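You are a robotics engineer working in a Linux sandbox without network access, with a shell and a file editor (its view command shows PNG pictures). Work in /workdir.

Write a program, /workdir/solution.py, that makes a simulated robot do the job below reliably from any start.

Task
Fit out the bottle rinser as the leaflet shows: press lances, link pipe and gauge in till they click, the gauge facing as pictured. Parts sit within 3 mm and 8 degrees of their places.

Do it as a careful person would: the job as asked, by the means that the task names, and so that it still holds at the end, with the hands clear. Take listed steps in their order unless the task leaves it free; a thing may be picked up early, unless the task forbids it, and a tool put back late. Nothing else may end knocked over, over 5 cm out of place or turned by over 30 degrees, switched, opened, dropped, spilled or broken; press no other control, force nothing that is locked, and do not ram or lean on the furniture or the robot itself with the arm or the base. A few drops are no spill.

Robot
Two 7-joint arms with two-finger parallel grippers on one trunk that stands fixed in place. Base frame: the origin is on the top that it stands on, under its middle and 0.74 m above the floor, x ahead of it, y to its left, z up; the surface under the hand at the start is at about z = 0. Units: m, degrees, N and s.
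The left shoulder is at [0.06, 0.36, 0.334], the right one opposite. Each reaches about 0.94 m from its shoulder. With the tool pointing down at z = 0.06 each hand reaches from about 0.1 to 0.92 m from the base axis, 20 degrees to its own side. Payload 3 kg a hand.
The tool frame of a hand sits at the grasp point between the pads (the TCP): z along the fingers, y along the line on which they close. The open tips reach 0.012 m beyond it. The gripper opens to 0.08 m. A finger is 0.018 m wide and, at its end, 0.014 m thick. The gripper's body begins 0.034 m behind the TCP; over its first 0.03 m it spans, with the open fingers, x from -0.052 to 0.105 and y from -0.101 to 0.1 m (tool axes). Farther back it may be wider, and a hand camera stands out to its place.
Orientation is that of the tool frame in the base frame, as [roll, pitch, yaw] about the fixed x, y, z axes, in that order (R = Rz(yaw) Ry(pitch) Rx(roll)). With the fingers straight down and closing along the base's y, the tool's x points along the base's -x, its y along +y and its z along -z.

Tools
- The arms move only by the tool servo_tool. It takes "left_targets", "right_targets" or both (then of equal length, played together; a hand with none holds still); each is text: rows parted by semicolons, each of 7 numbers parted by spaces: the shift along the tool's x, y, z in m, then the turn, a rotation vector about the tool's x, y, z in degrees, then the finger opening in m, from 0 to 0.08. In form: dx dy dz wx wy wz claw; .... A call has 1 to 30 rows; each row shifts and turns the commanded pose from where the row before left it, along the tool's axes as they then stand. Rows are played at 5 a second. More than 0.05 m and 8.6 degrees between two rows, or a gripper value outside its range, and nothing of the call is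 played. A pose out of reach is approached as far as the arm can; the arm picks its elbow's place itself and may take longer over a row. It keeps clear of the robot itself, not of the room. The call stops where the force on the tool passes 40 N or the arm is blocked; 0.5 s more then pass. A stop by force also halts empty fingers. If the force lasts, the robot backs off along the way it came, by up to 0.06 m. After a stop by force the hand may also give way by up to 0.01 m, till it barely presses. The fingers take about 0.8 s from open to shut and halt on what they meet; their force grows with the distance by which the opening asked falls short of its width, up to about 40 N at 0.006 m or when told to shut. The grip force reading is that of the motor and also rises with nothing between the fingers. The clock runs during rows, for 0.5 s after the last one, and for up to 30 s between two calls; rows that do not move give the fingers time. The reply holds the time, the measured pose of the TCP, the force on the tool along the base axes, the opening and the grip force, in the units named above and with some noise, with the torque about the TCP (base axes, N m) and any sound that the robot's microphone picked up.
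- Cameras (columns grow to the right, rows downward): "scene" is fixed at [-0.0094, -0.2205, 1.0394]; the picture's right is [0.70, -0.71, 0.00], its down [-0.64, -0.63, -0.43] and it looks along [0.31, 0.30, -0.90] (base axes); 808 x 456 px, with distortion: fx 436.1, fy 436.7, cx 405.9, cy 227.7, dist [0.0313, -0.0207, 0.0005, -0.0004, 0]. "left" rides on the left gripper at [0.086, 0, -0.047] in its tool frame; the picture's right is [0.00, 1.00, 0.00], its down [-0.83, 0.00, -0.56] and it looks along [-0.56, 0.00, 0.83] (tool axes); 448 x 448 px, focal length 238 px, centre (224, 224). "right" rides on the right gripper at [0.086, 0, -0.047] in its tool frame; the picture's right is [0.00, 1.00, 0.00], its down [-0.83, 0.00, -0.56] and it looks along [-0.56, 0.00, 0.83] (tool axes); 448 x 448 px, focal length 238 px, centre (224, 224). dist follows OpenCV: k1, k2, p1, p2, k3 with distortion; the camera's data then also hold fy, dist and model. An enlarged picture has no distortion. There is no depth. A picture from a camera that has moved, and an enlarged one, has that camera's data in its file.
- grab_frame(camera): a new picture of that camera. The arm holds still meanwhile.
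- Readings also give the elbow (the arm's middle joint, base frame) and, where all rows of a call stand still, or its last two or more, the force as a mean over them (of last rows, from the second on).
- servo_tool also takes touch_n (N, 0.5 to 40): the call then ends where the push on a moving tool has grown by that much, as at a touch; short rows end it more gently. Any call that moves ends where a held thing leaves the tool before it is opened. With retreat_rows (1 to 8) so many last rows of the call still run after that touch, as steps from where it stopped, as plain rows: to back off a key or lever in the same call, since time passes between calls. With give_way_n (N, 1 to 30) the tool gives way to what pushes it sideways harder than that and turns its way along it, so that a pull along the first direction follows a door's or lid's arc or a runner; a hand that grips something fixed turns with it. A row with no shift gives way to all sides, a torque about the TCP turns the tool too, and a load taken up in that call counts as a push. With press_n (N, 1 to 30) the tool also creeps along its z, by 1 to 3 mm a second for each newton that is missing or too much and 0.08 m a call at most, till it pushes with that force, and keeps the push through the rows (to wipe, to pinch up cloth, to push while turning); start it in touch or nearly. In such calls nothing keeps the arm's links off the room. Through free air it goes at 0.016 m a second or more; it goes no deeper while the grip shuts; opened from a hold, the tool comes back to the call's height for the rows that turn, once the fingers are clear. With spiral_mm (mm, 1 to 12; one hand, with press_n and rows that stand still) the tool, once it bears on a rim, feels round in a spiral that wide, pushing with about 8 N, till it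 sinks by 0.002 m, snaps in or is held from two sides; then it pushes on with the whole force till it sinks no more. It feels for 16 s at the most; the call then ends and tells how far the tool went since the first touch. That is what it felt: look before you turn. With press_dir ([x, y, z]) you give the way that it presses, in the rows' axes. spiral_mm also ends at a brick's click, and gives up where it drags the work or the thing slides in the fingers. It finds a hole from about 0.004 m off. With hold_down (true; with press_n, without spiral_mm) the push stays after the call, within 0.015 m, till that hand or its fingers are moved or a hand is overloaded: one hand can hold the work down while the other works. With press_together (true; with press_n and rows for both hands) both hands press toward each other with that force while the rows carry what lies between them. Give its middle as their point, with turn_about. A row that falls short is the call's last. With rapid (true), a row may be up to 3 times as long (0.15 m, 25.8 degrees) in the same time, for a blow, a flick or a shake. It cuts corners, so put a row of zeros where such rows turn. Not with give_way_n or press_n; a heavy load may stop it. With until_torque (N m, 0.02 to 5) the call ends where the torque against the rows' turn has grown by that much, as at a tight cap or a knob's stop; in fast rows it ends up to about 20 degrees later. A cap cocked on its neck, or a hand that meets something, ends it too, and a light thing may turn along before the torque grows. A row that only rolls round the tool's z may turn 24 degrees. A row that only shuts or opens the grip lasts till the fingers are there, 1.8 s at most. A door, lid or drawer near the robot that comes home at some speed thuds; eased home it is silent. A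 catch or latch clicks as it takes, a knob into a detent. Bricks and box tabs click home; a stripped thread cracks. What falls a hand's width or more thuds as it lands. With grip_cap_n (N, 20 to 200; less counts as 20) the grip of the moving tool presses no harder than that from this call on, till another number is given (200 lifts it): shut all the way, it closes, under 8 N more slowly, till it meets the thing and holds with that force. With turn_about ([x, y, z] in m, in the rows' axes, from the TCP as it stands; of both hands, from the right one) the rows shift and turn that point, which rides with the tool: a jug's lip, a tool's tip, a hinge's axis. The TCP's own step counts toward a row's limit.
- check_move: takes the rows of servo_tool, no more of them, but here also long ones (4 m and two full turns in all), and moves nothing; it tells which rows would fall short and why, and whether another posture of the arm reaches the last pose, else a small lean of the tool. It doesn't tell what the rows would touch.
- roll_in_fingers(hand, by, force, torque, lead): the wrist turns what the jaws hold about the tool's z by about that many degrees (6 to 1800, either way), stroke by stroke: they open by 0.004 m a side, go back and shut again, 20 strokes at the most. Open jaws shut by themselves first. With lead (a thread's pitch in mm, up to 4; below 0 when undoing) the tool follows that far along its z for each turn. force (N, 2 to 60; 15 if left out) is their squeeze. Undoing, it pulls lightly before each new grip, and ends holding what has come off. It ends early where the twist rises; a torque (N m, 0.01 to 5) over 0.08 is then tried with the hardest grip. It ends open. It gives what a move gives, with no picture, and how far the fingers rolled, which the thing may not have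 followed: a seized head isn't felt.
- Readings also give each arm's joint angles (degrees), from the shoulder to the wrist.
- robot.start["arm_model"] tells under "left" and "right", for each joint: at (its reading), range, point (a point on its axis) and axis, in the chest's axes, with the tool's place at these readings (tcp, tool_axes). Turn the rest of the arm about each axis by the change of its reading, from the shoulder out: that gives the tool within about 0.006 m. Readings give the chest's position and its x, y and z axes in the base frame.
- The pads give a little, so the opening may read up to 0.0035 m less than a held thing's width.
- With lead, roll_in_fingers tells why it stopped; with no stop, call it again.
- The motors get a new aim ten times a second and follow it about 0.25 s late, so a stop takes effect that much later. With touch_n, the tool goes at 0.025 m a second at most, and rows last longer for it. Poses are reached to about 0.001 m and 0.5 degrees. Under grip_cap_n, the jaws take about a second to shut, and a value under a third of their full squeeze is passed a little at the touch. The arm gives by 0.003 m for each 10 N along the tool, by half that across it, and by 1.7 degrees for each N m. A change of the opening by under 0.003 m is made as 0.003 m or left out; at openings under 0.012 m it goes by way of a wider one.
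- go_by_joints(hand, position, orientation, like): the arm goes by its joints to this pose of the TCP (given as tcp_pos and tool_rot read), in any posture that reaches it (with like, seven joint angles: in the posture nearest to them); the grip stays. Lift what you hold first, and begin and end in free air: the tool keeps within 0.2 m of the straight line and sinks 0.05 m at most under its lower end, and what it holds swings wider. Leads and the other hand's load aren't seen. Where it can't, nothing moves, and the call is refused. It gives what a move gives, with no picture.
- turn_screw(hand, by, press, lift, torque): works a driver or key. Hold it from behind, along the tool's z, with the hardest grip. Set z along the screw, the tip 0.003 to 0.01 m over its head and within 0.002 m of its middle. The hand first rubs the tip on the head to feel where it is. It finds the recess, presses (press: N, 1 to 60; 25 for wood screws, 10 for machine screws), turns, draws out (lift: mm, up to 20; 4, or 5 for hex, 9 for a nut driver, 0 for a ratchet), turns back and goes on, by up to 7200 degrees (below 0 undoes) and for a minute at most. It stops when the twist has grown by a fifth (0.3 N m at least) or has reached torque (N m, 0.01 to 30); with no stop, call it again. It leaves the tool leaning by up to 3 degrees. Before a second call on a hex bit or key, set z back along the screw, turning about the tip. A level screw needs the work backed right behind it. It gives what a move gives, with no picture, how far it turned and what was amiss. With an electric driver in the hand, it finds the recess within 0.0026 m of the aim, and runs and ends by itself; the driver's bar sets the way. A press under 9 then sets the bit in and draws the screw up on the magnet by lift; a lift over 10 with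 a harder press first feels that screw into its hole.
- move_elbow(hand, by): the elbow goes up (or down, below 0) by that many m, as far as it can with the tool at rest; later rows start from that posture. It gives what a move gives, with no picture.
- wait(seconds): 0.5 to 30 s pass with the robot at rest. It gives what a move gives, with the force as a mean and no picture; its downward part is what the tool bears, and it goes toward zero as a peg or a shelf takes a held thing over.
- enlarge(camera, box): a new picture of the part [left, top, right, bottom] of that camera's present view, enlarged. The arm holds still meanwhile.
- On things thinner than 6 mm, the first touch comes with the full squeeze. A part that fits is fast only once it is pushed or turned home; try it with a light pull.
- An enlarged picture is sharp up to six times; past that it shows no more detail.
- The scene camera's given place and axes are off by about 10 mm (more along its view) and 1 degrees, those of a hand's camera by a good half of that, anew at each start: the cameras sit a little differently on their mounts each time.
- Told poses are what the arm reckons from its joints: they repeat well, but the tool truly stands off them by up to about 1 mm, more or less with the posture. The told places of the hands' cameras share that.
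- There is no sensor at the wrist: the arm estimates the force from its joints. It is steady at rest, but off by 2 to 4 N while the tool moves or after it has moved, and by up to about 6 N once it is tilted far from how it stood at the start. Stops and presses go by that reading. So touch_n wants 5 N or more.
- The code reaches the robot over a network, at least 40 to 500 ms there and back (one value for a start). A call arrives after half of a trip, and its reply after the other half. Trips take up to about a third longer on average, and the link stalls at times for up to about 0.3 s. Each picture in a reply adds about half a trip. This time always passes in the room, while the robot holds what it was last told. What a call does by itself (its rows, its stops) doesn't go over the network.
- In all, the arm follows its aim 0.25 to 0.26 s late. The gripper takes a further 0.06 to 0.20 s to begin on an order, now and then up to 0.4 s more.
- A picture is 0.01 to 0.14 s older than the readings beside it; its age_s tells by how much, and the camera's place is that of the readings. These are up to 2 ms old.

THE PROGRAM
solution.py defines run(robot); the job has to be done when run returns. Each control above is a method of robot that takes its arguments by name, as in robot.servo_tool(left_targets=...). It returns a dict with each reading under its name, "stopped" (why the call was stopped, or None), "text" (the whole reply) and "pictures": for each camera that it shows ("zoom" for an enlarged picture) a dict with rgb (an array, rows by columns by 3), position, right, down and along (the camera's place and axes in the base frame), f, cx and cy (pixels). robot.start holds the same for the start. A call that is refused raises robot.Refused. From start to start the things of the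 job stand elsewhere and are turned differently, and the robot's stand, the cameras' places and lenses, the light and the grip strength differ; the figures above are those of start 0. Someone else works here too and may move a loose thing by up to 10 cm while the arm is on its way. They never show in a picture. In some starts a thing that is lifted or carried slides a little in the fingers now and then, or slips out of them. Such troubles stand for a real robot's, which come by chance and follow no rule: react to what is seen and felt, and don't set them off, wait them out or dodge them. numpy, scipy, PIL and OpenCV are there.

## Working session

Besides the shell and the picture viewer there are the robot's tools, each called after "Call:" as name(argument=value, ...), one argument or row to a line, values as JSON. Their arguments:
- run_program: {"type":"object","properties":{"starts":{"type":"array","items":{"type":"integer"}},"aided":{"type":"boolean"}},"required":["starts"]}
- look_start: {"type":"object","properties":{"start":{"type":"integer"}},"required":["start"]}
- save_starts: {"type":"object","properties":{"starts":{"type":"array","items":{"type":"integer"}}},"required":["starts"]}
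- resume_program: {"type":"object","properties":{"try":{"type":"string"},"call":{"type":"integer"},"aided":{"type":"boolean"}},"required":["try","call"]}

Start 0 reads:
clock: 0.0
left_tcp_pos: [0.6041, 0.2324, 0.3571]
left_tool_rot: [-180.0, 0.0, 180.0]
left_wrist_force: [0.0, 0.0, 0.0]
left_wrist_torque: [0.0, 0.0, 0.0]
left_gripper_width: 0.0801
left_grasp_force: 0.0
left_joint angles: [8.5, 0.9, 4.7, 113.7, -0.1, 65.4, 13.2]
left_elbow: [0.1451, 0.34, 0.649]
right_tcp_pos: [0.5218, -0.2284, 0.3346]
right_tool_rot: [-180.0, 0.0, 179.9]
right_wrist_force: [0.0, 0.0, 0.0]
right_wrist_torque: [0.0, 0.0, 0.0]
right_gripper_width: 0.0801
right_grasp_force: 0.0
right_joint angles: [9.3, -11.6, 6.3, 131.2, 1.4, 60.4, 14.8]
right_elbow: [0.0752, -0.3478, 0.66]
chest position: [0.0002, 0.0001, 0.3341]
chest axes: [[1.0, 0.0, 0.0], [0.0, 1.0, 0.0], [0.0, 0.0, 1.0]]
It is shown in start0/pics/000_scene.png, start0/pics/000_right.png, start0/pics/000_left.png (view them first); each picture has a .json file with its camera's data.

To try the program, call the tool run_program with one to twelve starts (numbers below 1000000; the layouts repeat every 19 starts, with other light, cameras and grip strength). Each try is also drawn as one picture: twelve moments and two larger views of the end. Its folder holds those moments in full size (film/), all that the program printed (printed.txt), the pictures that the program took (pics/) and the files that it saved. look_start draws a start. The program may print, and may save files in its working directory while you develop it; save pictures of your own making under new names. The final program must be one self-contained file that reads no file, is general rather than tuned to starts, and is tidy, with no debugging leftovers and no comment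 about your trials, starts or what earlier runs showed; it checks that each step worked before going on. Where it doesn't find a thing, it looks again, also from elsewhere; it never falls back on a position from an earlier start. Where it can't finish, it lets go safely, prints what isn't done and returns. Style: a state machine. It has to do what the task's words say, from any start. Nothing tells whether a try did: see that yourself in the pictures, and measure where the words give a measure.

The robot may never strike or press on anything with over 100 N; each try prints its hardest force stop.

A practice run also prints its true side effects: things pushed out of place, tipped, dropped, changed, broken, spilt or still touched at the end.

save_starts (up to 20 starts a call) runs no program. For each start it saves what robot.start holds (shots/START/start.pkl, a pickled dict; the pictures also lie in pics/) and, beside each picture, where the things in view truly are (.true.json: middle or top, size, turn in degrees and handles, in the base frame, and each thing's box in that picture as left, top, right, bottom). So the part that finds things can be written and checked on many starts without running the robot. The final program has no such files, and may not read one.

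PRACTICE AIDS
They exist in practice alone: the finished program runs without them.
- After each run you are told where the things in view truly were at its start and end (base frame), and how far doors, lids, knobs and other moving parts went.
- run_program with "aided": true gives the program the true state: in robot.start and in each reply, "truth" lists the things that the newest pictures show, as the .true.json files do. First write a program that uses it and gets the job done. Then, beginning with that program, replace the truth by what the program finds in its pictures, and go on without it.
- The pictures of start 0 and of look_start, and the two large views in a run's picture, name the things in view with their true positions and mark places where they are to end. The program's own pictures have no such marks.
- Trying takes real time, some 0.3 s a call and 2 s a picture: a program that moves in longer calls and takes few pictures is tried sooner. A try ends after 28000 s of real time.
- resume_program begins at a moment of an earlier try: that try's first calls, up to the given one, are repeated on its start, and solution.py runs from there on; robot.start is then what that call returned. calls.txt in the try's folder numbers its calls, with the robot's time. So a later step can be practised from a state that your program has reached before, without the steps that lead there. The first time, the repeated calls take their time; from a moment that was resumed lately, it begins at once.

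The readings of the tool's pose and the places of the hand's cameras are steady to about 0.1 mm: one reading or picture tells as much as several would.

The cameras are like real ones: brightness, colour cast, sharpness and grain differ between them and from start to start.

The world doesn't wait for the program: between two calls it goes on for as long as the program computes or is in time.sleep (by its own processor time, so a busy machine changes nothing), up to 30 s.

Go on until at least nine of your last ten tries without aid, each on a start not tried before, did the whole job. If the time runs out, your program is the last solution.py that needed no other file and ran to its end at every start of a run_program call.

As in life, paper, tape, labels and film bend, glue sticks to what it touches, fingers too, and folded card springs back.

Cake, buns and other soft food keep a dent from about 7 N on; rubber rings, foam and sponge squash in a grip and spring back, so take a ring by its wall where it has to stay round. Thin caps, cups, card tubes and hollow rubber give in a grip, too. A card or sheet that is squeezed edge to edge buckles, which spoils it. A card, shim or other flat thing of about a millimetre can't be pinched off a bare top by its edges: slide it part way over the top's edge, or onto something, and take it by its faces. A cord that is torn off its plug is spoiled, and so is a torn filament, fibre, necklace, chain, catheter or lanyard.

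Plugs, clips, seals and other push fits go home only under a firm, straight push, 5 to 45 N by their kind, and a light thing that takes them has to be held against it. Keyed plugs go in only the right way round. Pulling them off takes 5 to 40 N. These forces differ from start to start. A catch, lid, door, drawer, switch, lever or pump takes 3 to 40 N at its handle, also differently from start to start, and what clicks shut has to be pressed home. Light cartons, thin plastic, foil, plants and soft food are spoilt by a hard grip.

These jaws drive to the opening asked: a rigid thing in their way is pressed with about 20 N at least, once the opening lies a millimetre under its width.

```bash
cd /workdir; ls -laR . | head -50; cat start0/pics/*.json
```

```text
.:
total 16
drwxr-xr-x  4 agent agent 4096 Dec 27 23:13 .
drwxr-xr-x 22 root  root  4096 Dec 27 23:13 ..
drwxr-xr-x  2 agent agent 4096 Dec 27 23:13 pics
drwxr-xr-x  3 agent agent 4096 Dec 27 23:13 start0

./pics:
total 8
drwxr-xr-x 2 agent agent 4096 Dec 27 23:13 .
drwxr-xr-x 4 agent agent 4096 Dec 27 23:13 ..

./start0:
total 12
drwxr-xr-x 3 agent agent 4096 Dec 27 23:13 .
drwxr-xr-x 4 agent agent 4096 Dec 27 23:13 ..
drwxr-xr-x 2 agent agent 4096 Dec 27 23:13 pics

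./start0/pics:
total 1072
drwxr-xr-x 2 agent agent   4096 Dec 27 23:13 .
drwxr-xr-x 3 agent agent   4096 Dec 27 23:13 ..
-rw-r--r-- 1 agent agent    193 Jan  1  1970 000_left.json
-rw-r--r-- 1 agent agent 296859 Jan  1  1970 000_left.png
-rw-r--r-- 1 agent agent    193 Jan  1  1970 000_right.json
-rw-r--r-- 1 agent agent 270287 Jan  1  1970 000_right.png
-rw-r--r-- 1 agent agent    278 Jan  1  1970 000_scene.json
-rw-r--r-- 1 agent agent 507361 Jan  1  1970 000_scene.png
{"position": [0.5186, 0.233, 0.4037], "right": [-0.001, 1.0, -0.0003], "down": [0.8266, 0.001, 0.5627], "along": [0.5626, 0.0003, -0.8266], "f": 237.6, "cx": 224.0, "cy": 224.0, "age_s": 0.118}{"position": [0.4353, -0.2272, 0.3817], "right": [0.0003, 1.0, -0.0003], "down": [0.827, -0.0, 0.5622], "along": [0.5622, -0.0004, -0.827], "f": 237.6, "cx": 224.0, "cy": 224.0, "age_s": 0.124}{"position": [-0.0094, -0.2205, 1.0394], "right": [0.7002, -0.7139, 0.0], "down": [-0.6433, -0.6309, -0.4338], "along": [0.3097, 0.3037, -0.901], "f": 436.1, "cx": 405.9, "cy": 227.7, "fy": 436.7, "dist": [0.0313, -0.0207, 0.0005, -0.0004, 0], "model": "radial", "age_s": 0.121}
```

View /workdir/start0/pics/000_scene.png

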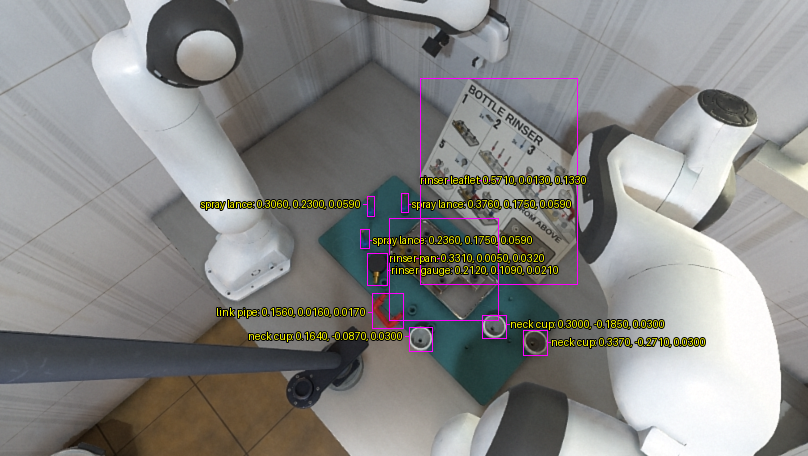

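View /workdir/start0/pics/000_right.png

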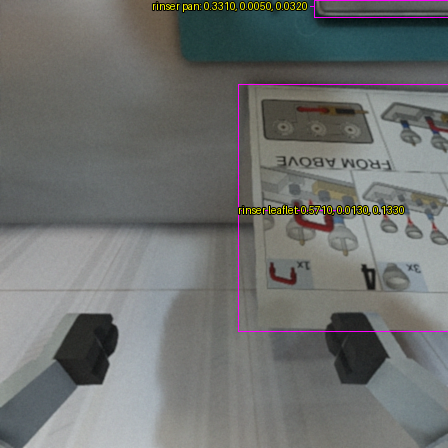

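View /workdir/start0/pics/000_left.png

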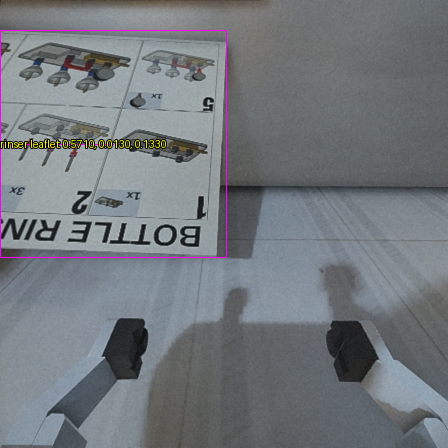

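Call:
save_starts(
  starts=[0,1,2,3,4,5,6,7,8,9,10,11,12,13,14,15,16,17,18],
)

```text
shots/0: start.pkl, pics/000_scene.true.json, pics/000_right.true.json, pics/000_left.true.json
shots/1: start.pkl, pics/000_scene.true.json, pics/000_right.true.json, pics/000_left.true.json
shots/2: start.pkl, pics/000_scene.true.json, pics/000_right.true.json, pics/000_left.true.json
shots/3: start.pkl, pics/000_scene.true.json, pics/000_right.true.json, pics/000_left.true.json
shots/4: start.pkl, pics/000_scene.true.json, pics/000_right.true.json, pics/000_left.true.json
shots/5: start.pkl, pics/000_scene.true.json, pics/000_right.true.json, pics/000_left.true.json
shots/6: start.pkl, pics/000_scene.true.json, pics/000_right.true.json, pics/000_left.true.json
shots/7: start.pkl, pics/000_scene.true.json, pics/000_right.true.json, pics/000_left.true.json
shots/8: start.pkl, pics/000_scene.true.json, pics/000_right.true.json, pics/000_left.true.json
shots/9: start.pkl, pics/000_scene.true.json, pics/000_right.true.json, pics/000_left.true.json
shots/10: start.pkl, pics/000_scene.true.json, pics/000_right.true.json, pics/000_left.true.json
shots/11: start.pkl, pics/000_scene.true.json, pics/000_right.true.json, pics/000_left.true.json
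shots/12: start.pkl, pics/000_scene.true.json, pics/000_right.true.json, pics/000_left.true.json
shots/13: start.pkl, pics/000_scene.true.json, pics/000_right.true.json, pics/000_left.true.json
shots/14: start.pkl, pics/000_scene.true.json, pics/000_right.true.json, pics/000_left.true.json
shots/15: start.pkl, pics/000_scene.true.json, pics/000_right.true.json, pics/000_left.true.json
shots/16: start.pkl, pics/000_scene.true.json, pics/000_right.true.json, pics/000_left.true.json
shots/17: start.pkl, pics/000_scene.true.json, pics/000_right.true.json, pics/000_left.true.json
shots/18: start.pkl, pics/000_scene.true.json, pics/000_right.true.json, pics/000_left.true.json
```

```bash
cd /workdir; nproc; free -g; python3 -c "import cv2, scipy, numpy, PIL; print(cv2.__version__, scipy.__version__, numpy.__version__, PIL.__version__)"; python3 --version; pip list 2>/dev/null | head -50
```

```text
2
               total        used        free      shared  buff/cache   available
Mem:               3           0           3           0           0           3
Swap:              0           0           0
4.12.0 1.16.1 2.3.5 12.3.0
Python 3.13.15
```

```bash
cd /workdir; cat shots/0/pics/000_scene.true.json; echo; cat shots/1/pics/000_scene.true.json; echo; python3 -c "
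import pickle
d=pickle.load(open('shots/0/start.pkl','rb'))
for k,v in d.items():
    if k!='pictures': print(k, repr(v))
    else:
        for c,p in v.items(): print(c,{a:(b.shape if a=='rgb' else b) for a,b in p.items()})
"; ls shots/0/pics
```

```text
{"time_s": 0.0, "things": [{"name": "neck cup", "centre": [0.3, -0.185, 0.03], "size": [0.05, 0.05, 0.04], "yaw": 23.0, "tilt": 0, "foot_top_z": [0.01, 0.05], "box": [482, 315, 506, 338]}, {"name": "neck cup", "centre": [0.337, -0.271, 0.03], "size": [0.05, 0.05, 0.04], "yaw": 125.0, "tilt": 0, "foot_top_z": [0.01, 0.05], "box": [523, 330, 547, 355]}, {"name": "neck cup", "centre": [0.164, -0.087, 0.03], "size": [0.05, 0.05, 0.04], "yaw": -149.0, "tilt": 0, "foot_top_z": [0.01, 0.05], "box": [409, 327, 432, 351]}, {"name": "spray lance", "centre": [0.376, 0.175, 0.059], "size": [0.018, 0.018, 0.098], "yaw": -90.0, "tilt": 0, "foot_top_z": [0.01, 0.108], "box": [401, 193, 408, 212]}, {"name": "spray lance", "centre": [0.306, 0.23, 0.059], "size": [0.018, 0.018, 0.098], "yaw": -90.0, "tilt": 0, "foot_top_z": [0.01, 0.108], "box": [367, 196, 374, 216]}, {"name": "spray lance", "centre": [0.236, 0.175, 0.059], "size": [0.018, 0.018, 0.098], "yaw": -90.0, "tilt": 0, "foot_top_z": [0.01, 0.108], "box": [360, 229, 369, 248]}, {"name": "link pipe", "centre": [0.156, 0.016, 0.017], "size": [0.078, 0.017, 0.056], "yaw": -96.0, "tilt": 125, "foot_top_z": [-0.006, 0.041], "box": [372, 293, 403, 328]}, {"name": "rinser gauge", "centre": [0.212, 0.109, 0.021], "size": [0.048, 0.022, 0.076], "yaw": 132.0, "tilt": 90, "foot_top_z": [0.01, 0.032], "box": [367, 253, 387, 285]}, {"name": "rinser leaflet", "centre": [0.571, 0.013, 0.133], "size": [0.42, 0.193, 0.265], "yaw": -92.0, "tilt": 0, "foot_top_z": [0.0, 0.265], "box": [420, 78, 577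, 284]}, {"name": "rinser pan", "centre": [0.331, 0.005, 0.032], "size": [0.261, 0.135, 0.044], "yaw": -90.0, "tilt": 0, "foot_top_z": [0.01, 0.054], "box": [389, 218, 498, 320]}]}
{"time_s": 0.0, "things": [{"name": "neck cup", "centre": [0.386, -0.22, 0.03], "size": [0.05, 0.05, 0.04], "yaw": -90.0, "tilt": 0, "foot_top_z": [0.01, 0.05], "box": [424, 202, 449, 228]}, {"name": "neck cup", "centre": [0.308, -0.28, 0.03], "size": [0.05, 0.05, 0.04], "yaw": -90.0, "tilt": 0, "foot_top_z": [0.01, 0.05], "box": [473, 211, 498, 237]}, {"name": "neck cup", "centre": [0.223, -0.313, 0.03], "size": [0.05, 0.05, 0.04], "yaw": 61.0, "tilt": 0, "foot_top_z": [0.01, 0.05], "box": [515, 229, 543, 257]}, {"name": "spray lance", "centre": [0.376, 0.125, 0.059], "size": [0.018, 0.018, 0.098], "yaw": -90.0, "tilt": 0, "foot_top_z": [0.01, 0.108], "box": [276, 282, 292, 314]}, {"name": "spray lance", "centre": [0.306, 0.18, 0.059], "size": [0.018, 0.018, 0.098], "yaw": -90.0, "tilt": 0, "foot_top_z": [0.01, 0.108], "box": [265, 330, 283, 362]}, {"name": "spray lance", "centre": [0.236, 0.125, 0.059], "size": [0.018, 0.018, 0.098], "yaw": -90.0, "tilt": 0, "foot_top_z": [0.01, 0.108], "box": [321, 344, 335, 375]}, {"name": "link pipe", "centre": [0.19, -0.129, 0.019], "size": [0.078, 0.017, 0.056], "yaw": -158.0, "tilt": 95, "foot_top_z": [0.008, 0.029], "box": [444, 290, 491, 328]}, {"name": "rinser gauge", "centre": [0.199, -0.23, 0.021], "size": [0.048, 0.022, 0.076], "yaw": -27.0, "tilt": 90, "foot_top_z": [0.01, 0.032], "box": [484, 264, 526, 291]}, {"name": "rinser leaflet", "centre": [0.567, -0.036, 0.133], "size": [0.42, 0.193, 0.265], "yaw": -88.0, "tilt": 0, "foot_top_z": [0.0, 0.265], "box": [184, 55, 419, 297]}, {"name": "rinser pan", "centre": [0.331, -0.044, 0.032], "size": [0.261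, 0.135, 0.044], "yaw": -90.0, "tilt": 0, "foot_top_z": [0.01, 0.054], "box": [308, 228, 457, 342]}]}
stopped None
text 'clock: 0.0\nleft_tcp_pos: [0.6041, 0.2324, 0.3571]\nleft_tool_rot: [-180.0, 0.0, 180.0]\nleft_wrist_force: [0.0, 0.0, 0.0]\nleft_wrist_torque: [0.0, 0.0, 0.0]\nleft_gripper_width: 0.0801\nleft_grasp_force: 0.0\nleft_joint angles: [8.5, 0.9, 4.7, 113.7, -0.1, 65.4, 13.2]\nleft_elbow: [0.1451, 0.34, 0.649]\nright_tcp_pos: [0.5218, -0.2284, 0.3346]\nright_tool_rot: [-180.0, 0.0, 179.9]\nright_wrist_force: [0.0, 0.0, 0.0]\nright_wrist_torque: [0.0, 0.0, 0.0]\nright_gripper_width: 0.0801\nright_grasp_force: 0.0\nright_joint angles: [9.3, -11.6, 6.3, 131.2, 1.4, 60.4, 14.8]\nright_elbow: [0.0752, -0.3478, 0.66]\nchest position: [0.0002, 0.0001, 0.3341]\nchest axes: [[1.0, 0.0, 0.0], [0.0, 1.0, 0.0], [0.0, 0.0, 1.0]]'
clock 0.0
left_tcp_pos [0.6041, 0.2324, 0.3571]
left_tool_rot [-180.0, 0.0, 180.0]
left_wrist_force [0.0, 0.0, 0.0]
left_wrist_torque [0.0, 0.0, 0.0]
left_gripper_width 0.0801
left_grasp_force 0.0
left_joint angles [8.5, 0.9, 4.7, 113.7, -0.1, 65.4, 13.2]
left_elbow [0.1451, 0.34, 0.649]
right_tcp_pos [0.5218, -0.2284, 0.3346]
right_tool_rot [-180.0, 0.0, 179.9]
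right_wrist_force [0.0, 0.0, 0.0]
right_wrist_torque [0.0, 0.0, 0.0]
right_gripper_width 0.0801
right_grasp_force 0.0
right_joint angles [9.3, -11.6, 6.3, 131.2, 1.4, 60.4, 14.8]
right_elbow [0.0752, -0.3478, 0.66]
chest position [0.0002, 0.0001, 0.3341]
chest axes [[1.0, 0.0, 0.0], [0.0, 1.0, 0.0], [0.0, 0.0, 1.0]]
scene {'position': array([-0.0094, -0.2205,  1.0394]), 'right': array([ 0.7002, -0.7139,  0.    ]), 'down': array([-0.6433, -0.6309, -0.4338]), 'along': array([ 0.3097,  0.3037, -0.901 ]), 'f': 436.1, 'cx': 405.9, 'cy': 227.7, 'fy': 436.7, 'dist': array([ 0.0313, -0.0207,  0.0005, -0.0004,  0.    ]), 'model': 'radial', 'age_s': 0.121, 'rgb': (456, 808, 3)}
right {'position': array([ 0.4353, -0.2272,  0.3817]), 'right': array([ 3.e-04,  1.e+00, -3.e-04]), 'down': array([ 0.827 , -0.    ,  0.5622]), 'along': array([ 5.622e-01, -4.000e-04, -8.270e-01]), 'f': 237.6, 'cx': 224.0, 'cy': 224.0, 'age_s': 0.124, 'rgb': (448, 448, 3)}
left {'position': array([0.5186, 0.233 , 0.4037]), 'right': array([-1.e-03,  1.e+00, -3.e-04]), 'down': array([0.8266, 0.001 , 0.5627]), 'along': array([ 5.626e-01,  3.000e-04, -8.266e-01]), 'f': 237.6, 'cx': 224.0, 'cy': 224.0, 'age_s': 0.118, 'rgb': (448, 448, 3)}
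arm_model {'left': {'at': [8.54, 0.87, 4.67, 113.68, -0.08, 65.44, 13.25], 'range': [[-164.0, 164.0], [-99.0, 99.0], [-164.0, 164.0], [6.0, 174.0], [-164.0, 164.0], [-33.0, 179.0], [-209.0, 119.0]], 'point': [[0.06, 0.36, 0.0], [0.06, 0.36, 0.0], [0.0647, 0.3593, 0.316], [0.1451, 0.3404, 0.3148], [0.5184, 0.2527, 0.2302], [0.5184, 0.2527, 0.2302], [0.6041, 0.2325, 0.1233]], 'axis': [[0.0, 0.0, -1.0], [0.1485, 0.9889, 0.0], [-0.015, 0.0023, -0.9999], [0.2285, 0.9735, -0.0012], [-0.8854, 0.2084, 0.4155], [0.2291, 0.9734, 0.0], [-0.0002, 0.0, 1.0]], 'slides': [False, False, False, False, False, False, False], 'tcp': [0.6041, 0.2325, 0.0233], 'tool_axes': [[-1.0, -0.0001, -0.0002], [-0.0001, 1.0, 0.0], [0.0002, 0.0, -1.0]]}, 'right': {'at': [9.34, -11.58, 6.28, 131.19, 1.45, 60.36, 14.85], 'range': [[-164.0, 164.0], [-99.0, 99.0], [-164.0, 164.0], [6.0, 174.0], [-164.0, 164.0], [-33.0, 179.0], [-209.0, 119.0]], 'point': [[0.06, -0.36, 0.0], [0.06, -0.36, 0.0], [-0.0026, -0.3703, 0.3096], [0.0752, -0.3484, 0.3261], [0.4368, -0.2508, 0.2076], [0.4368, -0.2508, 0.2076], [0.5218, -0.2284, 0.1006]], 'axis': [[0.0, 0.0, 1.0], [-0.1623, 0.9867, 0.0], [-0.198, -0.0326, 0.9797], [-0.2671, 0.9634, -0.0219], [0.8401, 0.2216, -0.495], [-0.255, 0.9669, 0.0], [-0.0005, -0.0001, -1.0]], 'slides': [False, False, False, False, False, False, False], 'tcp': [0.5218, -0.2284, 0.0006], 'tool_axes': [[-1.0, 0.0013, 0.0005], [0.0013, 1.0, -0.0001], [-0.0005, -0.0001, -1.0]]}}
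000_left.json
000_left.png
000_left.true.json
000_right.json
000_right.png
000_right.true.json
000_scene.json
000_scene.png
000_scene.true.json
```

```bash
cd /workdir; cat > montage.py <<'E'
import pickle,sys,cv2,numpy as np
ims=[]
for s in range(19):
    d=pickle.load(open(f'shots/{s}/start.pkl','rb'))
    im=d['pictures']['scene']['rgb'][:,:,::-1].copy()
    print(s, im.shape, d['pictures']['scene']['position'], d['pictures']['scene']['along'], d['pictures']['scene']['f'], d['left_tcp_pos'], d['right_tcp_pos'], d['chest position'])
    im=cv2.resize(im,(808,456))
    cv2.putText(im,str(s),(10,30),0,1,(0,255,255),2)
    ims.append(im)
ims.append(ims[0]*0)
for k in range(5):
    a=ims[4*k:4*k+4]
    cv2.imwrite(f'pics/m{k}.png',np.vstack([np.hstack(a[:2]),np.hstack(a[2:])]))
E
python3 montage.py
python3 - <<'E'
import json
for s in range(19):
    t=json.load(open(f'/workdir/shots/{s}/pics/000_scene.true.json'))['things']
    print('--',s)
    for x in t: print('  ',x['name'],x['centre'],x['size'],x['yaw'],x['tilt'],x['foot_top_z'])
E
```

```text
0 (456, 808, 3) [-0.0094 -0.2205  1.0394] [ 0.3097  0.3037 -0.901 ] 436.1 [0.6041, 0.2324, 0.3571] [0.5218, -0.2284, 0.3346] [0.0002, 0.0001, 0.3341]
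1 (456, 808, 3) [-0.1328  0.267   0.791 ] [ 0.529  -0.4002 -0.7484] 509.6 [0.6309, 0.0017, 0.3137] [0.5058, -0.4424, 0.2679] [0.0002, -0.0001, 0.3341]
2 (456, 808, 3) [-0.016  -0.7427  0.6144] [ 0.4352  0.7199 -0.5406] 572.4 [0.6281, 0.0125, 0.3438] [0.4948, -0.4449, 0.2712] [-0.0001, -0.0001, 0.3339]
3 (456, 808, 3) [0.1128 0.0233 1.0045] [ 0.183  -0.0279 -0.9827] 538.1 [0.6402, 0.1637, 0.3575] [0.6096, -0.2906, 0.2942] [0.0001, 0.0001, 0.3341]
4 (456, 808, 3) [ 0.1104 -0.1835  0.9778] [ 0.196   0.1511 -0.9689] 539.8 [0.5678, 0.1103, 0.2548] [0.4029, -0.3893, 0.3474] [-0.0, 0.0001, 0.3339]
5 (456, 808, 3) [-0.0924 -0.0101  0.8784] [ 0.432  -0.0644 -0.8996] 326.9 [0.6667, 0.1126, 0.2865] [0.5076, -0.2962, 0.2697] [0.0, -0.0001, 0.334]
6 (456, 808, 3) [ 0.0379 -0.7072  0.6237] [ 0.453   0.7052 -0.5454] 602.4 [0.5823, 0.2114, 0.3051] [0.5892, -0.2417, 0.3427] [0.0, -0.0, 0.3339]
7 (456, 808, 3) [-0.0874  0.0351  1.0651] [ 0.3931  0.0575 -0.9177] 602.4 [0.4665, 0.5209, 0.3628] [0.4856, 0.0007, 0.2867] [0.0001, -0.0002, 0.3339]
8 (456, 808, 3) [0.1659 0.5453 0.8092] [ 0.2482 -0.5398 -0.8044] 602.4 [0.4987, 0.2232, 0.3155] [0.495, -0.1608, 0.3439] [-0.0001, -0.0001, 0.3342]
9 (456, 808, 3) [ 0.1063 -0.544   0.7818] [ 0.3023  0.5758 -0.7596] 594.5 [0.6231, 0.2337, 0.3295] [0.4529, -0.2417, 0.3543] [-0.0001, 0.0001, 0.334]
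10 (456, 808, 3) [-0.0223 -0.6257  0.7073] [ 0.4166  0.6466 -0.639 ] 567.4 [0.6453, 0.1863, 0.2526] [0.4219, -0.3041, 0.2958] [0.0, -0.0001, 0.3339]
11 (456, 808, 3) [-0.1475  0.3055  0.9197] [ 0.34   -0.4987 -0.7973] 462.4 [0.5532, 0.0842, 0.2942] [0.5164, -0.4701, 0.2889] [0.0002, -0.0001, 0.3341]
12 (456, 808, 3) [ 0.041  -0.0594  0.9638] [ 0.3018  0.0897 -0.9492] 572.7 [0.5316, 0.1437, 0.2886] [0.5165, -0.2803, 0.2611] [0.0, -0.0001, 0.334]
13 (456, 808, 3) [0.0425 0.0821 1.0604] [ 0.3081 -0.1834 -0.9335] 426.1 [0.5517, 0.1735, 0.3474] [0.5789, -0.3488, 0.346] [0.0, -0.0, 0.3341]
14 (456, 808, 3) [ 0.104  -0.7222  0.6355] [ 0.3474  0.742  -0.5734] 567.3 [0.6178, 0.1922, 0.2721] [0.5617, -0.3275, 0.2978] [-0.0, -0.0002, 0.3339]
15 (456, 808, 3) [ 0.1038 -0.6613  0.7047] [ 0.2851  0.6971 -0.6578] 520.4 [0.647, 0.156, 0.3162] [0.4811, -0.3119, 0.3483] [0.0001, -0.0001, 0.334]
16 (456, 808, 3) [-0.0161 -0.6647  0.7484] [ 0.4397  0.6227 -0.6473] 602.4 [0.6252, 0.234, 0.3538] [0.4922, -0.2497, 0.3317] [0.0001, -0.0001, 0.3339]
17 (456, 808, 3) [ 0.0952 -0.6436  0.7618] [ 0.3608  0.6224 -0.6946] 602.4 [0.5248, 0.1964, 0.2549] [0.5632, -0.3246, 0.2668] [0.0001, -0.0001, 0.3339]
18 (456, 808, 3) [-0.0132 -0.1897  1.044 ] [ 0.3104  0.271  -0.9112] 413.6 [0.6216, 0.224, 0.359] [0.435, -0.2753, 0.2543] [-0.0, -0.0001, 0.3341]
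-- 0
   neck cup [0.3, -0.185, 0.03] [0.05, 0.05, 0.04] 23.0 0 [0.01, 0.05]
   neck cup [0.337, -0.271, 0.03] [0.05, 0.05, 0.04] 125.0 0 [0.01, 0.05]
   neck cup [0.164, -0.087, 0.03] [0.05, 0.05, 0.04] -149.0 0 [0.01, 0.05]
   spray lance [0.376, 0.175, 0.059] [0.018, 0.018, 0.098] -90.0 0 [0.01, 0.108]
   spray lance [0.306, 0.23, 0.059] [0.018, 0.018, 0.098] -90.0 0 [0.01, 0.108]
   spray lance [0.236, 0.175, 0.059] [0.018, 0.018, 0.098] -90.0 0 [0.01, 0.108]
   link pipe [0.156, 0.016, 0.017] [0.078, 0.017, 0.056] -96.0 125 [-0.006, 0.041]
   rinser gauge [0.212, 0.109, 0.021] [0.048, 0.022, 0.076] 132.0 90 [0.01, 0.032]
   rinser leaflet [0.571, 0.013, 0.133] [0.42, 0.193, 0.265] -92.0 0 [0.0, 0.265]
   rinser pan [0.331, 0.005, 0.032] [0.261, 0.135, 0.044] -90.0 0 [0.01, 0.054]
-- 1
   neck cup [0.386, -0.22, 0.03] [0.05, 0.05, 0.04] -90.0 0 [0.01, 0.05]
   neck cup [0.308, -0.28, 0.03] [0.05, 0.05, 0.04] -90.0 0 [0.01, 0.05]
   neck cup [0.223, -0.313, 0.03] [0.05, 0.05, 0.04] 61.0 0 [0.01, 0.05]
   spray lance [0.376, 0.125, 0.059] [0.018, 0.018, 0.098] -90.0 0 [0.01, 0.108]
   spray lance [0.306, 0.18, 0.059] [0.018, 0.018, 0.098] -90.0 0 [0.01, 0.108]
   spray lance [0.236, 0.125, 0.059] [0.018, 0.018, 0.098] -90.0 0 [0.01, 0.108]
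   link pipe [0.19, -0.129, 0.019] [0.078, 0.017, 0.056] -158.0 95 [0.008, 0.029]
   rinser gauge [0.199, -0.23, 0.021] [0.048, 0.022, 0.076] -27.0 90 [0.01, 0.032]
   rinser leaflet [0.567, -0.036, 0.133] [0.42, 0.193, 0.265] -88.0 0 [0.0, 0.265]
   rinser pan [0.331, -0.044, 0.032] [0.261, 0.135, 0.044] -90.0 0 [0.01, 0.054]
-- 2
   neck cup [0.436, -0.27, 0.03] [0.05, 0.05, 0.04] -90.0 0 [0.01, 0.05]
   neck cup [0.335, -0.365, 0.03] [0.05, 0.05, 0.04] -4.0 0 [0.01, 0.05]
   neck cup [0.24, -0.255, 0.03] [0.05, 0.05, 0.04] 101.0 0 [0.01, 0.05]
   spray lance [0.426, 0.075, 0.059] [0.018, 0.018, 0.098] -90.0 0 [0.01, 0.108]
   spray lance [0.356, 0.13, 0.059] [0.018, 0.018, 0.098] -90.0 0 [0.01, 0.108]
   spray lance [0.286, 0.075, 0.059] [0.018, 0.018, 0.098] -90.0 0 [0.01, 0.108]
   link pipe [0.275, -0.129, 0.019] [0.078, 0.017, 0.056] 78.0 95 [0.008, 0.029]
   rinser gauge [0.468, 0.159, 0.021] [0.048, 0.022, 0.076] 75.0 90 [0.01, 0.032]
   rinser leaflet [0.618, -0.118, 0.133] [0.42, 0.193, 0.265] -92.0 0 [0.0, 0.265]
   rinser pan [0.381, -0.094, 0.032] [0.261, 0.135, 0.044] -90.0 0 [0.01, 0.054]
-- 3
   neck cup [0.386, -0.205, 0.03] [0.05, 0.05, 0.04] -58.0 0 [0.01, 0.05]
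   neck cup [0.474, -0.24, 0.03] [0.05, 0.05, 0.04] -166.0 0 [0.01, 0.05]
   neck cup [0.265, 0.046, 0.03] [0.05, 0.05, 0.04] -12.0 0 [0.01, 0.05]
   spray lance [0.426, 0.175, 0.059] [0.018, 0.018, 0.098] -90.0 0 [0.01, 0.108]
   spray lance [0.356, 0.23, 0.059] [0.018, 0.018, 0.098] -90.0 0 [0.01, 0.108]
   spray lance [0.286, 0.175, 0.059] [0.018, 0.018, 0.098] -90.0 0 [0.01, 0.108]
   link pipe [0.291, -0.281, 0.018] [0.078, 0.017, 0.056] 0.0 126 [-0.006, 0.041]
   rinser gauge [0.248, 0.145, 0.021] [0.048, 0.022, 0.076] -78.0 90 [0.01, 0.032]
   rinser leaflet [0.625, 0.023, 0.133] [0.42, 0.193, 0.265] -91.0 0 [0.0, 0.265]
-- 4
   neck cup [0.436, -0.22, 0.03] [0.05, 0.05, 0.04] -90.0 0 [0.01, 0.05]
   neck cup [0.412, -0.353, 0.02] [0.05, 0.05, 0.04] -47.0 0 [0.0, 0.04]
   neck cup [0.239, -0.319, 0.03] [0.05, 0.05, 0.04] 9.0 0 [0.01, 0.05]
   spray lance [0.426, 0.125, 0.059] [0.018, 0.018, 0.098] -90.0 0 [0.01, 0.108]
   spray lance [0.356, 0.18, 0.059] [0.018, 0.018, 0.098] -90.0 0 [0.01, 0.108]
   spray lance [0.286, 0.125, 0.059] [0.018, 0.018, 0.098] -90.0 0 [0.01, 0.108]
   link pipe [0.251, -0.105, 0.038] [0.078, 0.017, 0.056] -90.0 0 [0.01, 0.066]
   rinser gauge [0.212, -0.08, 0.021] [0.048, 0.022, 0.076] 174.0 90 [0.01, 0.032]
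   rinser leaflet [0.62, -0.134, 0.133] [0.42, 0.193, 0.265] -91.0 0 [0.0, 0.265]
   rinser pan [0.381, -0.044, 0.032] [0.261, 0.135, 0.044] -90.0 0 [0.01, 0.054]
   teal work board [0.351, -0.05, 0.013] [0.56, 0.28, 0.025] -90.0 0 [0.0, 0.025]
-- 5
   neck cup [0.458, -0.173, 0.03] [0.05, 0.05, 0.04] -105.0 0 [0.01, 0.05]
   neck cup [0.353, -0.302, 0.02] [0.05, 0.05, 0.04] -168.0 0 [0.0, 0.04]
   neck cup [0.249, -0.27, 0.03] [0.05, 0.05, 0.04] 150.0 0 [0.01, 0.05]
   spray lance [0.426, 0.175, 0.059] [0.018, 0.018, 0.098] -90.0 0 [0.01, 0.108]
   spray lance [0.356, 0.23, 0.059] [0.018, 0.018, 0.098] -90.0 0 [0.01, 0.108]
   spray lance [0.286, 0.175, 0.059] [0.018, 0.018, 0.098] -90.0 0 [0.01, 0.108]
   link pipe [0.322, -0.195, 0.019] [0.078, 0.017, 0.056] -168.0 95 [0.008, 0.029]
   rinser gauge [0.237, 0.114, 0.021] [0.048, 0.022, 0.076] 68.0 90 [0.01, 0.032]
   rinser leaflet [0.612, 0.081, 0.133] [0.42, 0.193, 0.265] -92.0 0 [0.0, 0.265]
   rinser pan [0.381, 0.006, 0.032] [0.261, 0.135, 0.044] -90.0 0 [0.01, 0.054]
   teal work board [0.351, 0.0, 0.013] [0.56, 0.28, 0.025] -90.0 0 [0.0, 0.025]
-- 6
   neck cup [0.486, -0.16, 0.03] [0.05, 0.05, 0.04] 1.0 0 [0.01, 0.05]
   neck cup [0.345, -0.278, 0.03] [0.05, 0.05, 0.04] -42.0 0 [0.01, 0.05]
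   neck cup [0.241, -0.183, 0.03] [0.05, 0.05, 0.04] 26.0 0 [0.01, 0.05]
   spray lance [0.426, 0.175, 0.059] [0.018, 0.018, 0.098] -90.0 0 [0.01, 0.108]
   spray lance [0.356, 0.23, 0.059] [0.018, 0.018, 0.098] -90.0 0 [0.01, 0.108]
   spray lance [0.286, 0.175, 0.059] [0.018, 0.018, 0.098] -90.0 0 [0.01, 0.108]
   link pipe [0.246, 0.171, 0.019] [0.078, 0.017, 0.056] 98.0 95 [0.008, 0.029]
   rinser gauge [0.276, 0.017, 0.021] [0.048, 0.022, 0.076] 120.0 90 [0.01, 0.032]
   rinser leaflet [0.621, 0.0, 0.133] [0.42, 0.193, 0.265] -90.0 0 [0.0, 0.265]
   rinser pan [0.381, 0.006, 0.032] [0.261, 0.135, 0.044] -90.0 0 [0.01, 0.054]
   teal work board [0.351, 0.0, 0.013] [0.56, 0.28, 0.025] -90.0 0 [0.0, 0.025]
-- 7
   neck cup [0.371, -0.095, 0.03] [0.05, 0.05, 0.04] -159.0 0 [0.01, 0.05]
   neck cup [0.281, -0.21, 0.02] [0.05, 0.05, 0.04] 173.0 0 [0.0, 0.04]
   neck cup [0.178, -0.057, 0.03] [0.05, 0.05, 0.04] 83.0 0 [0.01, 0.05]
   spray lance [0.376, 0.275, 0.059] [0.018, 0.018, 0.098] -90.0 0 [0.01, 0.108]
   spray lance [0.306, 0.33, 0.059] [0.018, 0.018, 0.098] -90.0 0 [0.01, 0.108]
   spray lance [0.236, 0.275, 0.059] [0.018, 0.018, 0.098] -90.0 0 [0.01, 0.108]
   link pipe [0.247, 0.351, 0.019] [0.078, 0.017, 0.056] 40.0 95 [0.008, 0.029]
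   rinser gauge [0.188, 0.286, 0.021] [0.048, 0.022, 0.076] -17.0 90 [0.01, 0.032]
   rinser leaflet [0.567, 0.101, 0.133] [0.42, 0.193, 0.265] -94.0 0 [0.0, 0.265]
   rinser pan [0.331, 0.105, 0.032] [0.261, 0.135, 0.044] -90.0 0 [0.01, 0.054]
   teal work board [0.301, 0.1, 0.013] [0.56, 0.28, 0.025] -90.0 0 [0.0, 0.025]
-- 8
   neck cup [0.436, -0.12, 0.03] [0.05, 0.05, 0.04] -90.0 0 [0.01, 0.05]
   neck cup [0.414, -0.211, 0.03] [0.05, 0.05, 0.04] -16.0 0 [0.01, 0.05]
   neck cup [0.246, -0.205, 0.03] [0.05, 0.05, 0.04] -62.0 0 [0.01, 0.05]
   spray lance [0.426, 0.225, 0.059] [0.018, 0.018, 0.098] -90.0 0 [0.01, 0.108]
   spray lance [0.356, 0.28, 0.059] [0.018, 0.018, 0.098] -90.0 0 [0.01, 0.108]
   spray lance [0.286, 0.225, 0.059] [0.018, 0.018, 0.098] -90.0 0 [0.01, 0.108]
   link pipe [0.238, 0.1, 0.019] [0.078, 0.017, 0.056] -59.0 95 [0.008, 0.029]
   rinser gauge [0.25, -0.099, 0.021] [0.048, 0.022, 0.076] -37.0 90 [0.01, 0.032]
   rinser leaflet [0.622, 0.083, 0.133] [0.42, 0.193, 0.265] -91.0 0 [0.0, 0.265]
   rinser pan [0.381, 0.055, 0.032] [0.261, 0.135, 0.044] -90.0 0 [0.01, 0.054]
   teal work board [0.351, 0.05, 0.013] [0.56, 0.28, 0.025] -90.0 0 [0.0, 0.025]
-- 9
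   neck cup [0.469, -0.135, 0.03] [0.05, 0.05, 0.04] 18.0 0 [0.01, 0.05]
   neck cup [0.368, -0.205, 0.03] [0.05, 0.05, 0.04] 165.0 0 [0.01, 0.05]
   neck cup [0.28, -0.12, 0.03] [0.05, 0.05, 0.04] -90.0 0 [0.01, 0.05]
   spray lance [0.426, 0.225, 0.059] [0.018, 0.018, 0.098] -90.0 0 [0.01, 0.108]
   spray lance [0.356, 0.28, 0.059] [0.018, 0.018, 0.098] -90.0 0 [0.01, 0.108]
   spray lance [0.286, 0.225, 0.059] [0.018, 0.018, 0.098] -90.0 0 [0.01, 0.108]
   link pipe [0.248, -0.214, 0.017] [0.078, 0.017, 0.056] 107.0 82 [0.001, 0.033]
   rinser gauge [0.241, 0.201, 0.021] [0.048, 0.022, 0.076] -131.0 90 [0.01, 0.032]
   rinser leaflet [0.631, 0.059, 0.133] [0.42, 0.193, 0.265] -91.0 0 [0.0, 0.265]
   rinser pan [0.381, 0.055, 0.032] [0.261, 0.135, 0.044] -90.0 0 [0.01, 0.054]
-- 10
   neck cup [0.436, -0.17, 0.03] [0.05, 0.05, 0.04] -90.0 0 [0.01, 0.05]
   neck cup [0.34, -0.313, 0.02] [0.05, 0.05, 0.04] -175.0 0 [0.0, 0.04]
   neck cup [0.233, -0.213, 0.03] [0.05, 0.05, 0.04] -6.0 0 [0.01, 0.05]
   spray lance [0.426, 0.175, 0.059] [0.018, 0.018, 0.098] -90.0 0 [0.01, 0.108]
   spray lance [0.356, 0.23, 0.059] [0.018, 0.018, 0.098] -90.0 0 [0.01, 0.108]
   spray lance [0.286, 0.175, 0.059] [0.018, 0.018, 0.098] -90.0 0 [0.01, 0.108]
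   link pipe [0.266, -0.087, 0.019] [0.078, 0.017, 0.056] 35.0 95 [0.008, 0.029]
   rinser gauge [0.275, 0.056, 0.021] [0.048, 0.022, 0.076] -10.0 90 [0.01, 0.032]
   rinser leaflet [0.618, 0.009, 0.133] [0.42, 0.193, 0.265] -94.0 0 [0.0, 0.265]
   rinser pan [0.381, 0.006, 0.032] [0.261, 0.135, 0.044] -90.0 0 [0.01, 0.054]
   teal work board [0.351, 0.0, 0.013] [0.56, 0.28, 0.025] -90.0 0 [0.0, 0.025]
-- 11
   neck cup [0.336, -0.17, 0.03] [0.05, 0.05, 0.04] -90.0 0 [0.01, 0.05]
   neck cup [0.228, -0.262, 0.03] [0.05, 0.05, 0.04] -70.0 0 [0.01, 0.05]
   neck cup [0.135, -0.15, 0.03] [0.05, 0.05, 0.04] 16.0 0 [0.01, 0.05]
   spray lance [0.326, 0.175, 0.059] [0.018, 0.018, 0.098] -90.0 0 [0.01, 0.108]
   spray lance [0.256, 0.23, 0.059] [0.018, 0.018, 0.098] -90.0 0 [0.01, 0.108]
   spray lance [0.186, 0.175, 0.059] [0.018, 0.018, 0.098] -90.0 0 [0.01, 0.108]
   link pipe [0.12, -0.226, 0.015] [0.078, 0.017, 0.056] -24.0 82 [-0.004, 0.034]
   rinser gauge [0.125, 0.146, 0.021] [0.048, 0.022, 0.076] -57.0 90 [0.01, 0.032]
   rinser leaflet [0.516, -0.056, 0.133] [0.42, 0.193, 0.265] -88.0 0 [0.0, 0.265]
   rinser pan [0.281, 0.005, 0.032] [0.261, 0.135, 0.044] -90.0 0 [0.01, 0.054]
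   teal work board [0.251, 0.0, 0.013] [0.56, 0.28, 0.025] -90.0 0 [0.0, 0.025]
-- 12
   neck cup [0.436, -0.17, 0.03] [0.05, 0.05, 0.04] -90.0 0 [0.01, 0.05]
   neck cup [0.449, -0.244, 0.03] [0.05, 0.05, 0.04] 143.0 0 [0.01, 0.05]
   neck cup [0.276, -0.249, 0.03] [0.05, 0.05, 0.04] 179.0 0 [0.01, 0.05]
   spray lance [0.426, 0.175, 0.059] [0.018, 0.018, 0.098] -90.0 0 [0.01, 0.108]
   spray lance [0.356, 0.23, 0.059] [0.018, 0.018, 0.098] -90.0 0 [0.01, 0.108]
   spray lance [0.286, 0.175, 0.059] [0.018, 0.018, 0.098] -90.0 0 [0.01, 0.108]
   link pipe [0.249, 0.113, 0.019] [0.078, 0.017, 0.056] 163.0 95 [0.008, 0.029]
   rinser gauge [0.217, 0.012, 0.021] [0.048, 0.022, 0.076] -166.0 90 [0.01, 0.032]
   rinser leaflet [0.633, 0.002, 0.133] [0.42, 0.193, 0.265] -90.0 0 [0.0, 0.265]
   rinser pan [0.381, 0.006, 0.032] [0.261, 0.135, 0.044] -90.0 0 [0.01, 0.054]
   teal work board [0.351, 0.0, 0.013] [0.56, 0.28, 0.025] -90.0 0 [0.0, 0.025]
-- 13
   neck cup [0.436, -0.17, 0.03] [0.05, 0.05, 0.04] -90.0 0 [0.01, 0.05]
   neck cup [0.337, -0.323, 0.02] [0.05, 0.05, 0.04] 37.0 0 [0.0, 0.04]
   neck cup [0.219, -0.228, 0.03] [0.05, 0.05, 0.04] -134.0 0 [0.01, 0.05]
   spray lance [0.426, 0.175, 0.059] [0.018, 0.018, 0.098] -90.0 0 [0.01, 0.108]
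   spray lance [0.356, 0.23, 0.059] [0.018, 0.018, 0.098] -90.0 0 [0.01, 0.108]
   spray lance [0.286, 0.175, 0.059] [0.018, 0.018, 0.098] -90.0 0 [0.01, 0.108]
   link pipe [0.249, -0.117, 0.019] [0.078, 0.017, 0.056] -15.0 95 [0.008, 0.029]
   rinser gauge [0.237, 0.259, 0.021] [0.048, 0.022, 0.076] 126.0 90 [0.01, 0.032]
   rinser leaflet [0.624, 0.024, 0.133] [0.42, 0.193, 0.265] -92.0 0 [0.0, 0.265]
   rinser pan [0.381, 0.005, 0.032] [0.261, 0.135, 0.044] -90.0 0 [0.01, 0.054]
   teal work board [0.351, 0.0, 0.013] [0.56, 0.28, 0.025] -90.0 0 [0.0, 0.025]
-- 14
   neck cup [0.436, -0.17, 0.03] [0.05, 0.05, 0.04] -90.0 0 [0.01, 0.05]
   neck cup [0.356, -0.302, 0.02] [0.05, 0.05, 0.04] 179.0 0 [0.0, 0.04]
   neck cup [0.252, -0.236, 0.03] [0.05, 0.05, 0.04] 32.0 0 [0.01, 0.05]
   spray lance [0.426, 0.175, 0.059] [0.018, 0.018, 0.098] -90.0 0 [0.01, 0.108]
   spray lance [0.356, 0.23, 0.059] [0.018, 0.018, 0.098] -90.0 0 [0.01, 0.108]
   spray lance [0.286, 0.175, 0.059] [0.018, 0.018, 0.098] -90.0 0 [0.01, 0.108]
   link pipe [0.246, 0.019, 0.019] [0.078, 0.017, 0.056] -167.0 95 [0.008, 0.029]
   rinser gauge [0.243, 0.115, 0.021] [0.048, 0.022, 0.076] -100.0 90 [0.01, 0.032]
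   rinser leaflet [0.616, -0.041, 0.133] [0.42, 0.193, 0.265] -87.0 0 [0.0, 0.265]
   rinser pan [0.381, 0.005, 0.032] [0.261, 0.135, 0.044] -90.0 0 [0.01, 0.054]
   teal work board [0.351, 0.0, 0.013] [0.56, 0.28, 0.025] -90.0 0 [0.0, 0.025]
-- 15
   neck cup [0.429, -0.195, 0.03] [0.05, 0.05, 0.04] 20.0 0 [0.01, 0.05]
   neck cup [0.358, -0.32, 0.018] [0.05, 0.05, 0.04] -29.0 64 [-0.022, 0.059]
   neck cup [0.234, -0.122, 0.03] [0.05, 0.05, 0.04] -107.0 0 [0.01, 0.05]
   spray lance [0.426, 0.175, 0.059] [0.018, 0.018, 0.098] -90.0 0 [0.01, 0.108]
   spray lance [0.356, 0.23, 0.059] [0.018, 0.018, 0.098] -90.0 0 [0.01, 0.108]
   spray lance [0.286, 0.175, 0.059] [0.018, 0.018, 0.098] -90.0 0 [0.01, 0.108]
   link pipe [0.229, -0.213, 0.019] [0.078, 0.017, 0.056] 97.0 95 [0.008, 0.029]
   rinser gauge [0.308, 0.243, 0.021] [0.048, 0.022, 0.076] -127.0 90 [0.01, 0.032]
   rinser leaflet [0.613, -0.012, 0.133] [0.42, 0.193, 0.265] -88.0 0 [0.0, 0.265]
   rinser pan [0.381, 0.006, 0.032] [0.261, 0.135, 0.044] -90.0 0 [0.01, 0.054]
-- 16
   neck cup [0.47, -0.206, 0.03] [0.05, 0.05, 0.04] 148.0 0 [0.01, 0.05]
   neck cup [0.408, -0.29, 0.02] [0.05, 0.05, 0.04] 157.0 0 [0.0, 0.04]
   neck cup [0.223, -0.224, 0.03] [0.05, 0.05, 0.04] -14.0 0 [0.01, 0.05]
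   spray lance [0.426, 0.175, 0.059] [0.018, 0.018, 0.098] -90.0 0 [0.01, 0.108]
   spray lance [0.356, 0.23, 0.059] [0.018, 0.018, 0.098] -90.0 0 [0.01, 0.108]
   spray lance [0.286, 0.175, 0.059] [0.018, 0.018, 0.098] -90.0 0 [0.01, 0.108]
   link pipe [0.241, -0.034, 0.019] [0.078, 0.017, 0.056] -25.0 95 [0.008, 0.029]
   rinser gauge [0.278, 0.114, 0.021] [0.048, 0.022, 0.076] 154.0 90 [0.01, 0.032]
   rinser leaflet [0.625, -0.02, 0.133] [0.42, 0.193, 0.265] -92.0 0 [0.0, 0.265]
   rinser pan [0.381, 0.005, 0.032] [0.261, 0.135, 0.044] -90.0 0 [0.01, 0.054]
   teal work board [0.351, 0.0, 0.013] [0.56, 0.28, 0.025] -90.0 0 [0.0, 0.025]
-- 17
   neck cup [0.436, -0.17, 0.03] [0.05, 0.05, 0.04] -90.0 0 [0.01, 0.05]
   neck cup [0.454, -0.259, 0.03] [0.05, 0.05, 0.04] 30.0 0 [0.01, 0.05]
   neck cup [0.235, -0.159, 0.03] [0.05, 0.05, 0.04] -177.0 0 [0.01, 0.05]
   spray lance [0.426, 0.175, 0.059] [0.018, 0.018, 0.098] -90.0 0 [0.01, 0.108]
   spray lance [0.356, 0.23, 0.059] [0.018, 0.018, 0.098] -90.0 0 [0.01, 0.108]
   spray lance [0.286, 0.175, 0.059] [0.018, 0.018, 0.098] -90.0 0 [0.01, 0.108]
   link pipe [0.281, -0.039, 0.019] [0.078, 0.017, 0.056] 74.0 95 [0.008, 0.029]
   rinser gauge [0.224, 0.202, 0.021] [0.048, 0.022, 0.076] -122.0 90 [0.01, 0.032]
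   rinser leaflet [0.628, -0.015, 0.133] [0.42, 0.193, 0.265] -91.0 0 [0.0, 0.265]
   rinser pan [0.381, 0.005, 0.032] [0.261, 0.135, 0.044] -90.0 0 [0.01, 0.054]
   teal work board [0.351, 0.0, 0.013] [0.56, 0.28, 0.025] -90.0 0 [0.0, 0.025]
-- 18
   neck cup [0.328, -0.174, 0.03] [0.05, 0.05, 0.04] -39.0 0 [0.01, 0.05]
   neck cup [0.304, -0.278, 0.03] [0.05, 0.05, 0.04] 28.0 0 [0.01, 0.05]
   neck cup [0.23, -0.17, 0.03] [0.05, 0.05, 0.04] -90.0 0 [0.01, 0.05]
   spray lance [0.376, 0.175, 0.059] [0.018, 0.018, 0.098] -90.0 0 [0.01, 0.108]
   spray lance [0.306, 0.23, 0.059] [0.018, 0.018, 0.098] -90.0 0 [0.01, 0.108]
   spray lance [0.236, 0.175, 0.059] [0.018, 0.018, 0.098] -90.0 0 [0.01, 0.108]
   link pipe [0.158, 0.011, 0.018] [0.078, 0.017, 0.056] -89.0 126 [-0.005, 0.041]
   rinser gauge [0.225, -0.235, 0.021] [0.048, 0.022, 0.076] 42.0 90 [0.01, 0.032]
   rinser leaflet [0.572, -0.027, 0.133] [0.42, 0.193, 0.265] -92.0 0 [0.0, 0.265]
   rinser pan [0.331, 0.005, 0.032] [0.261, 0.135, 0.044] -90.0 0 [0.01, 0.054]
   teal work board [0.301, 0.0, 0.013] [0.56, 0.28, 0.025] -90.0 0 [0.0, 0.025]
```

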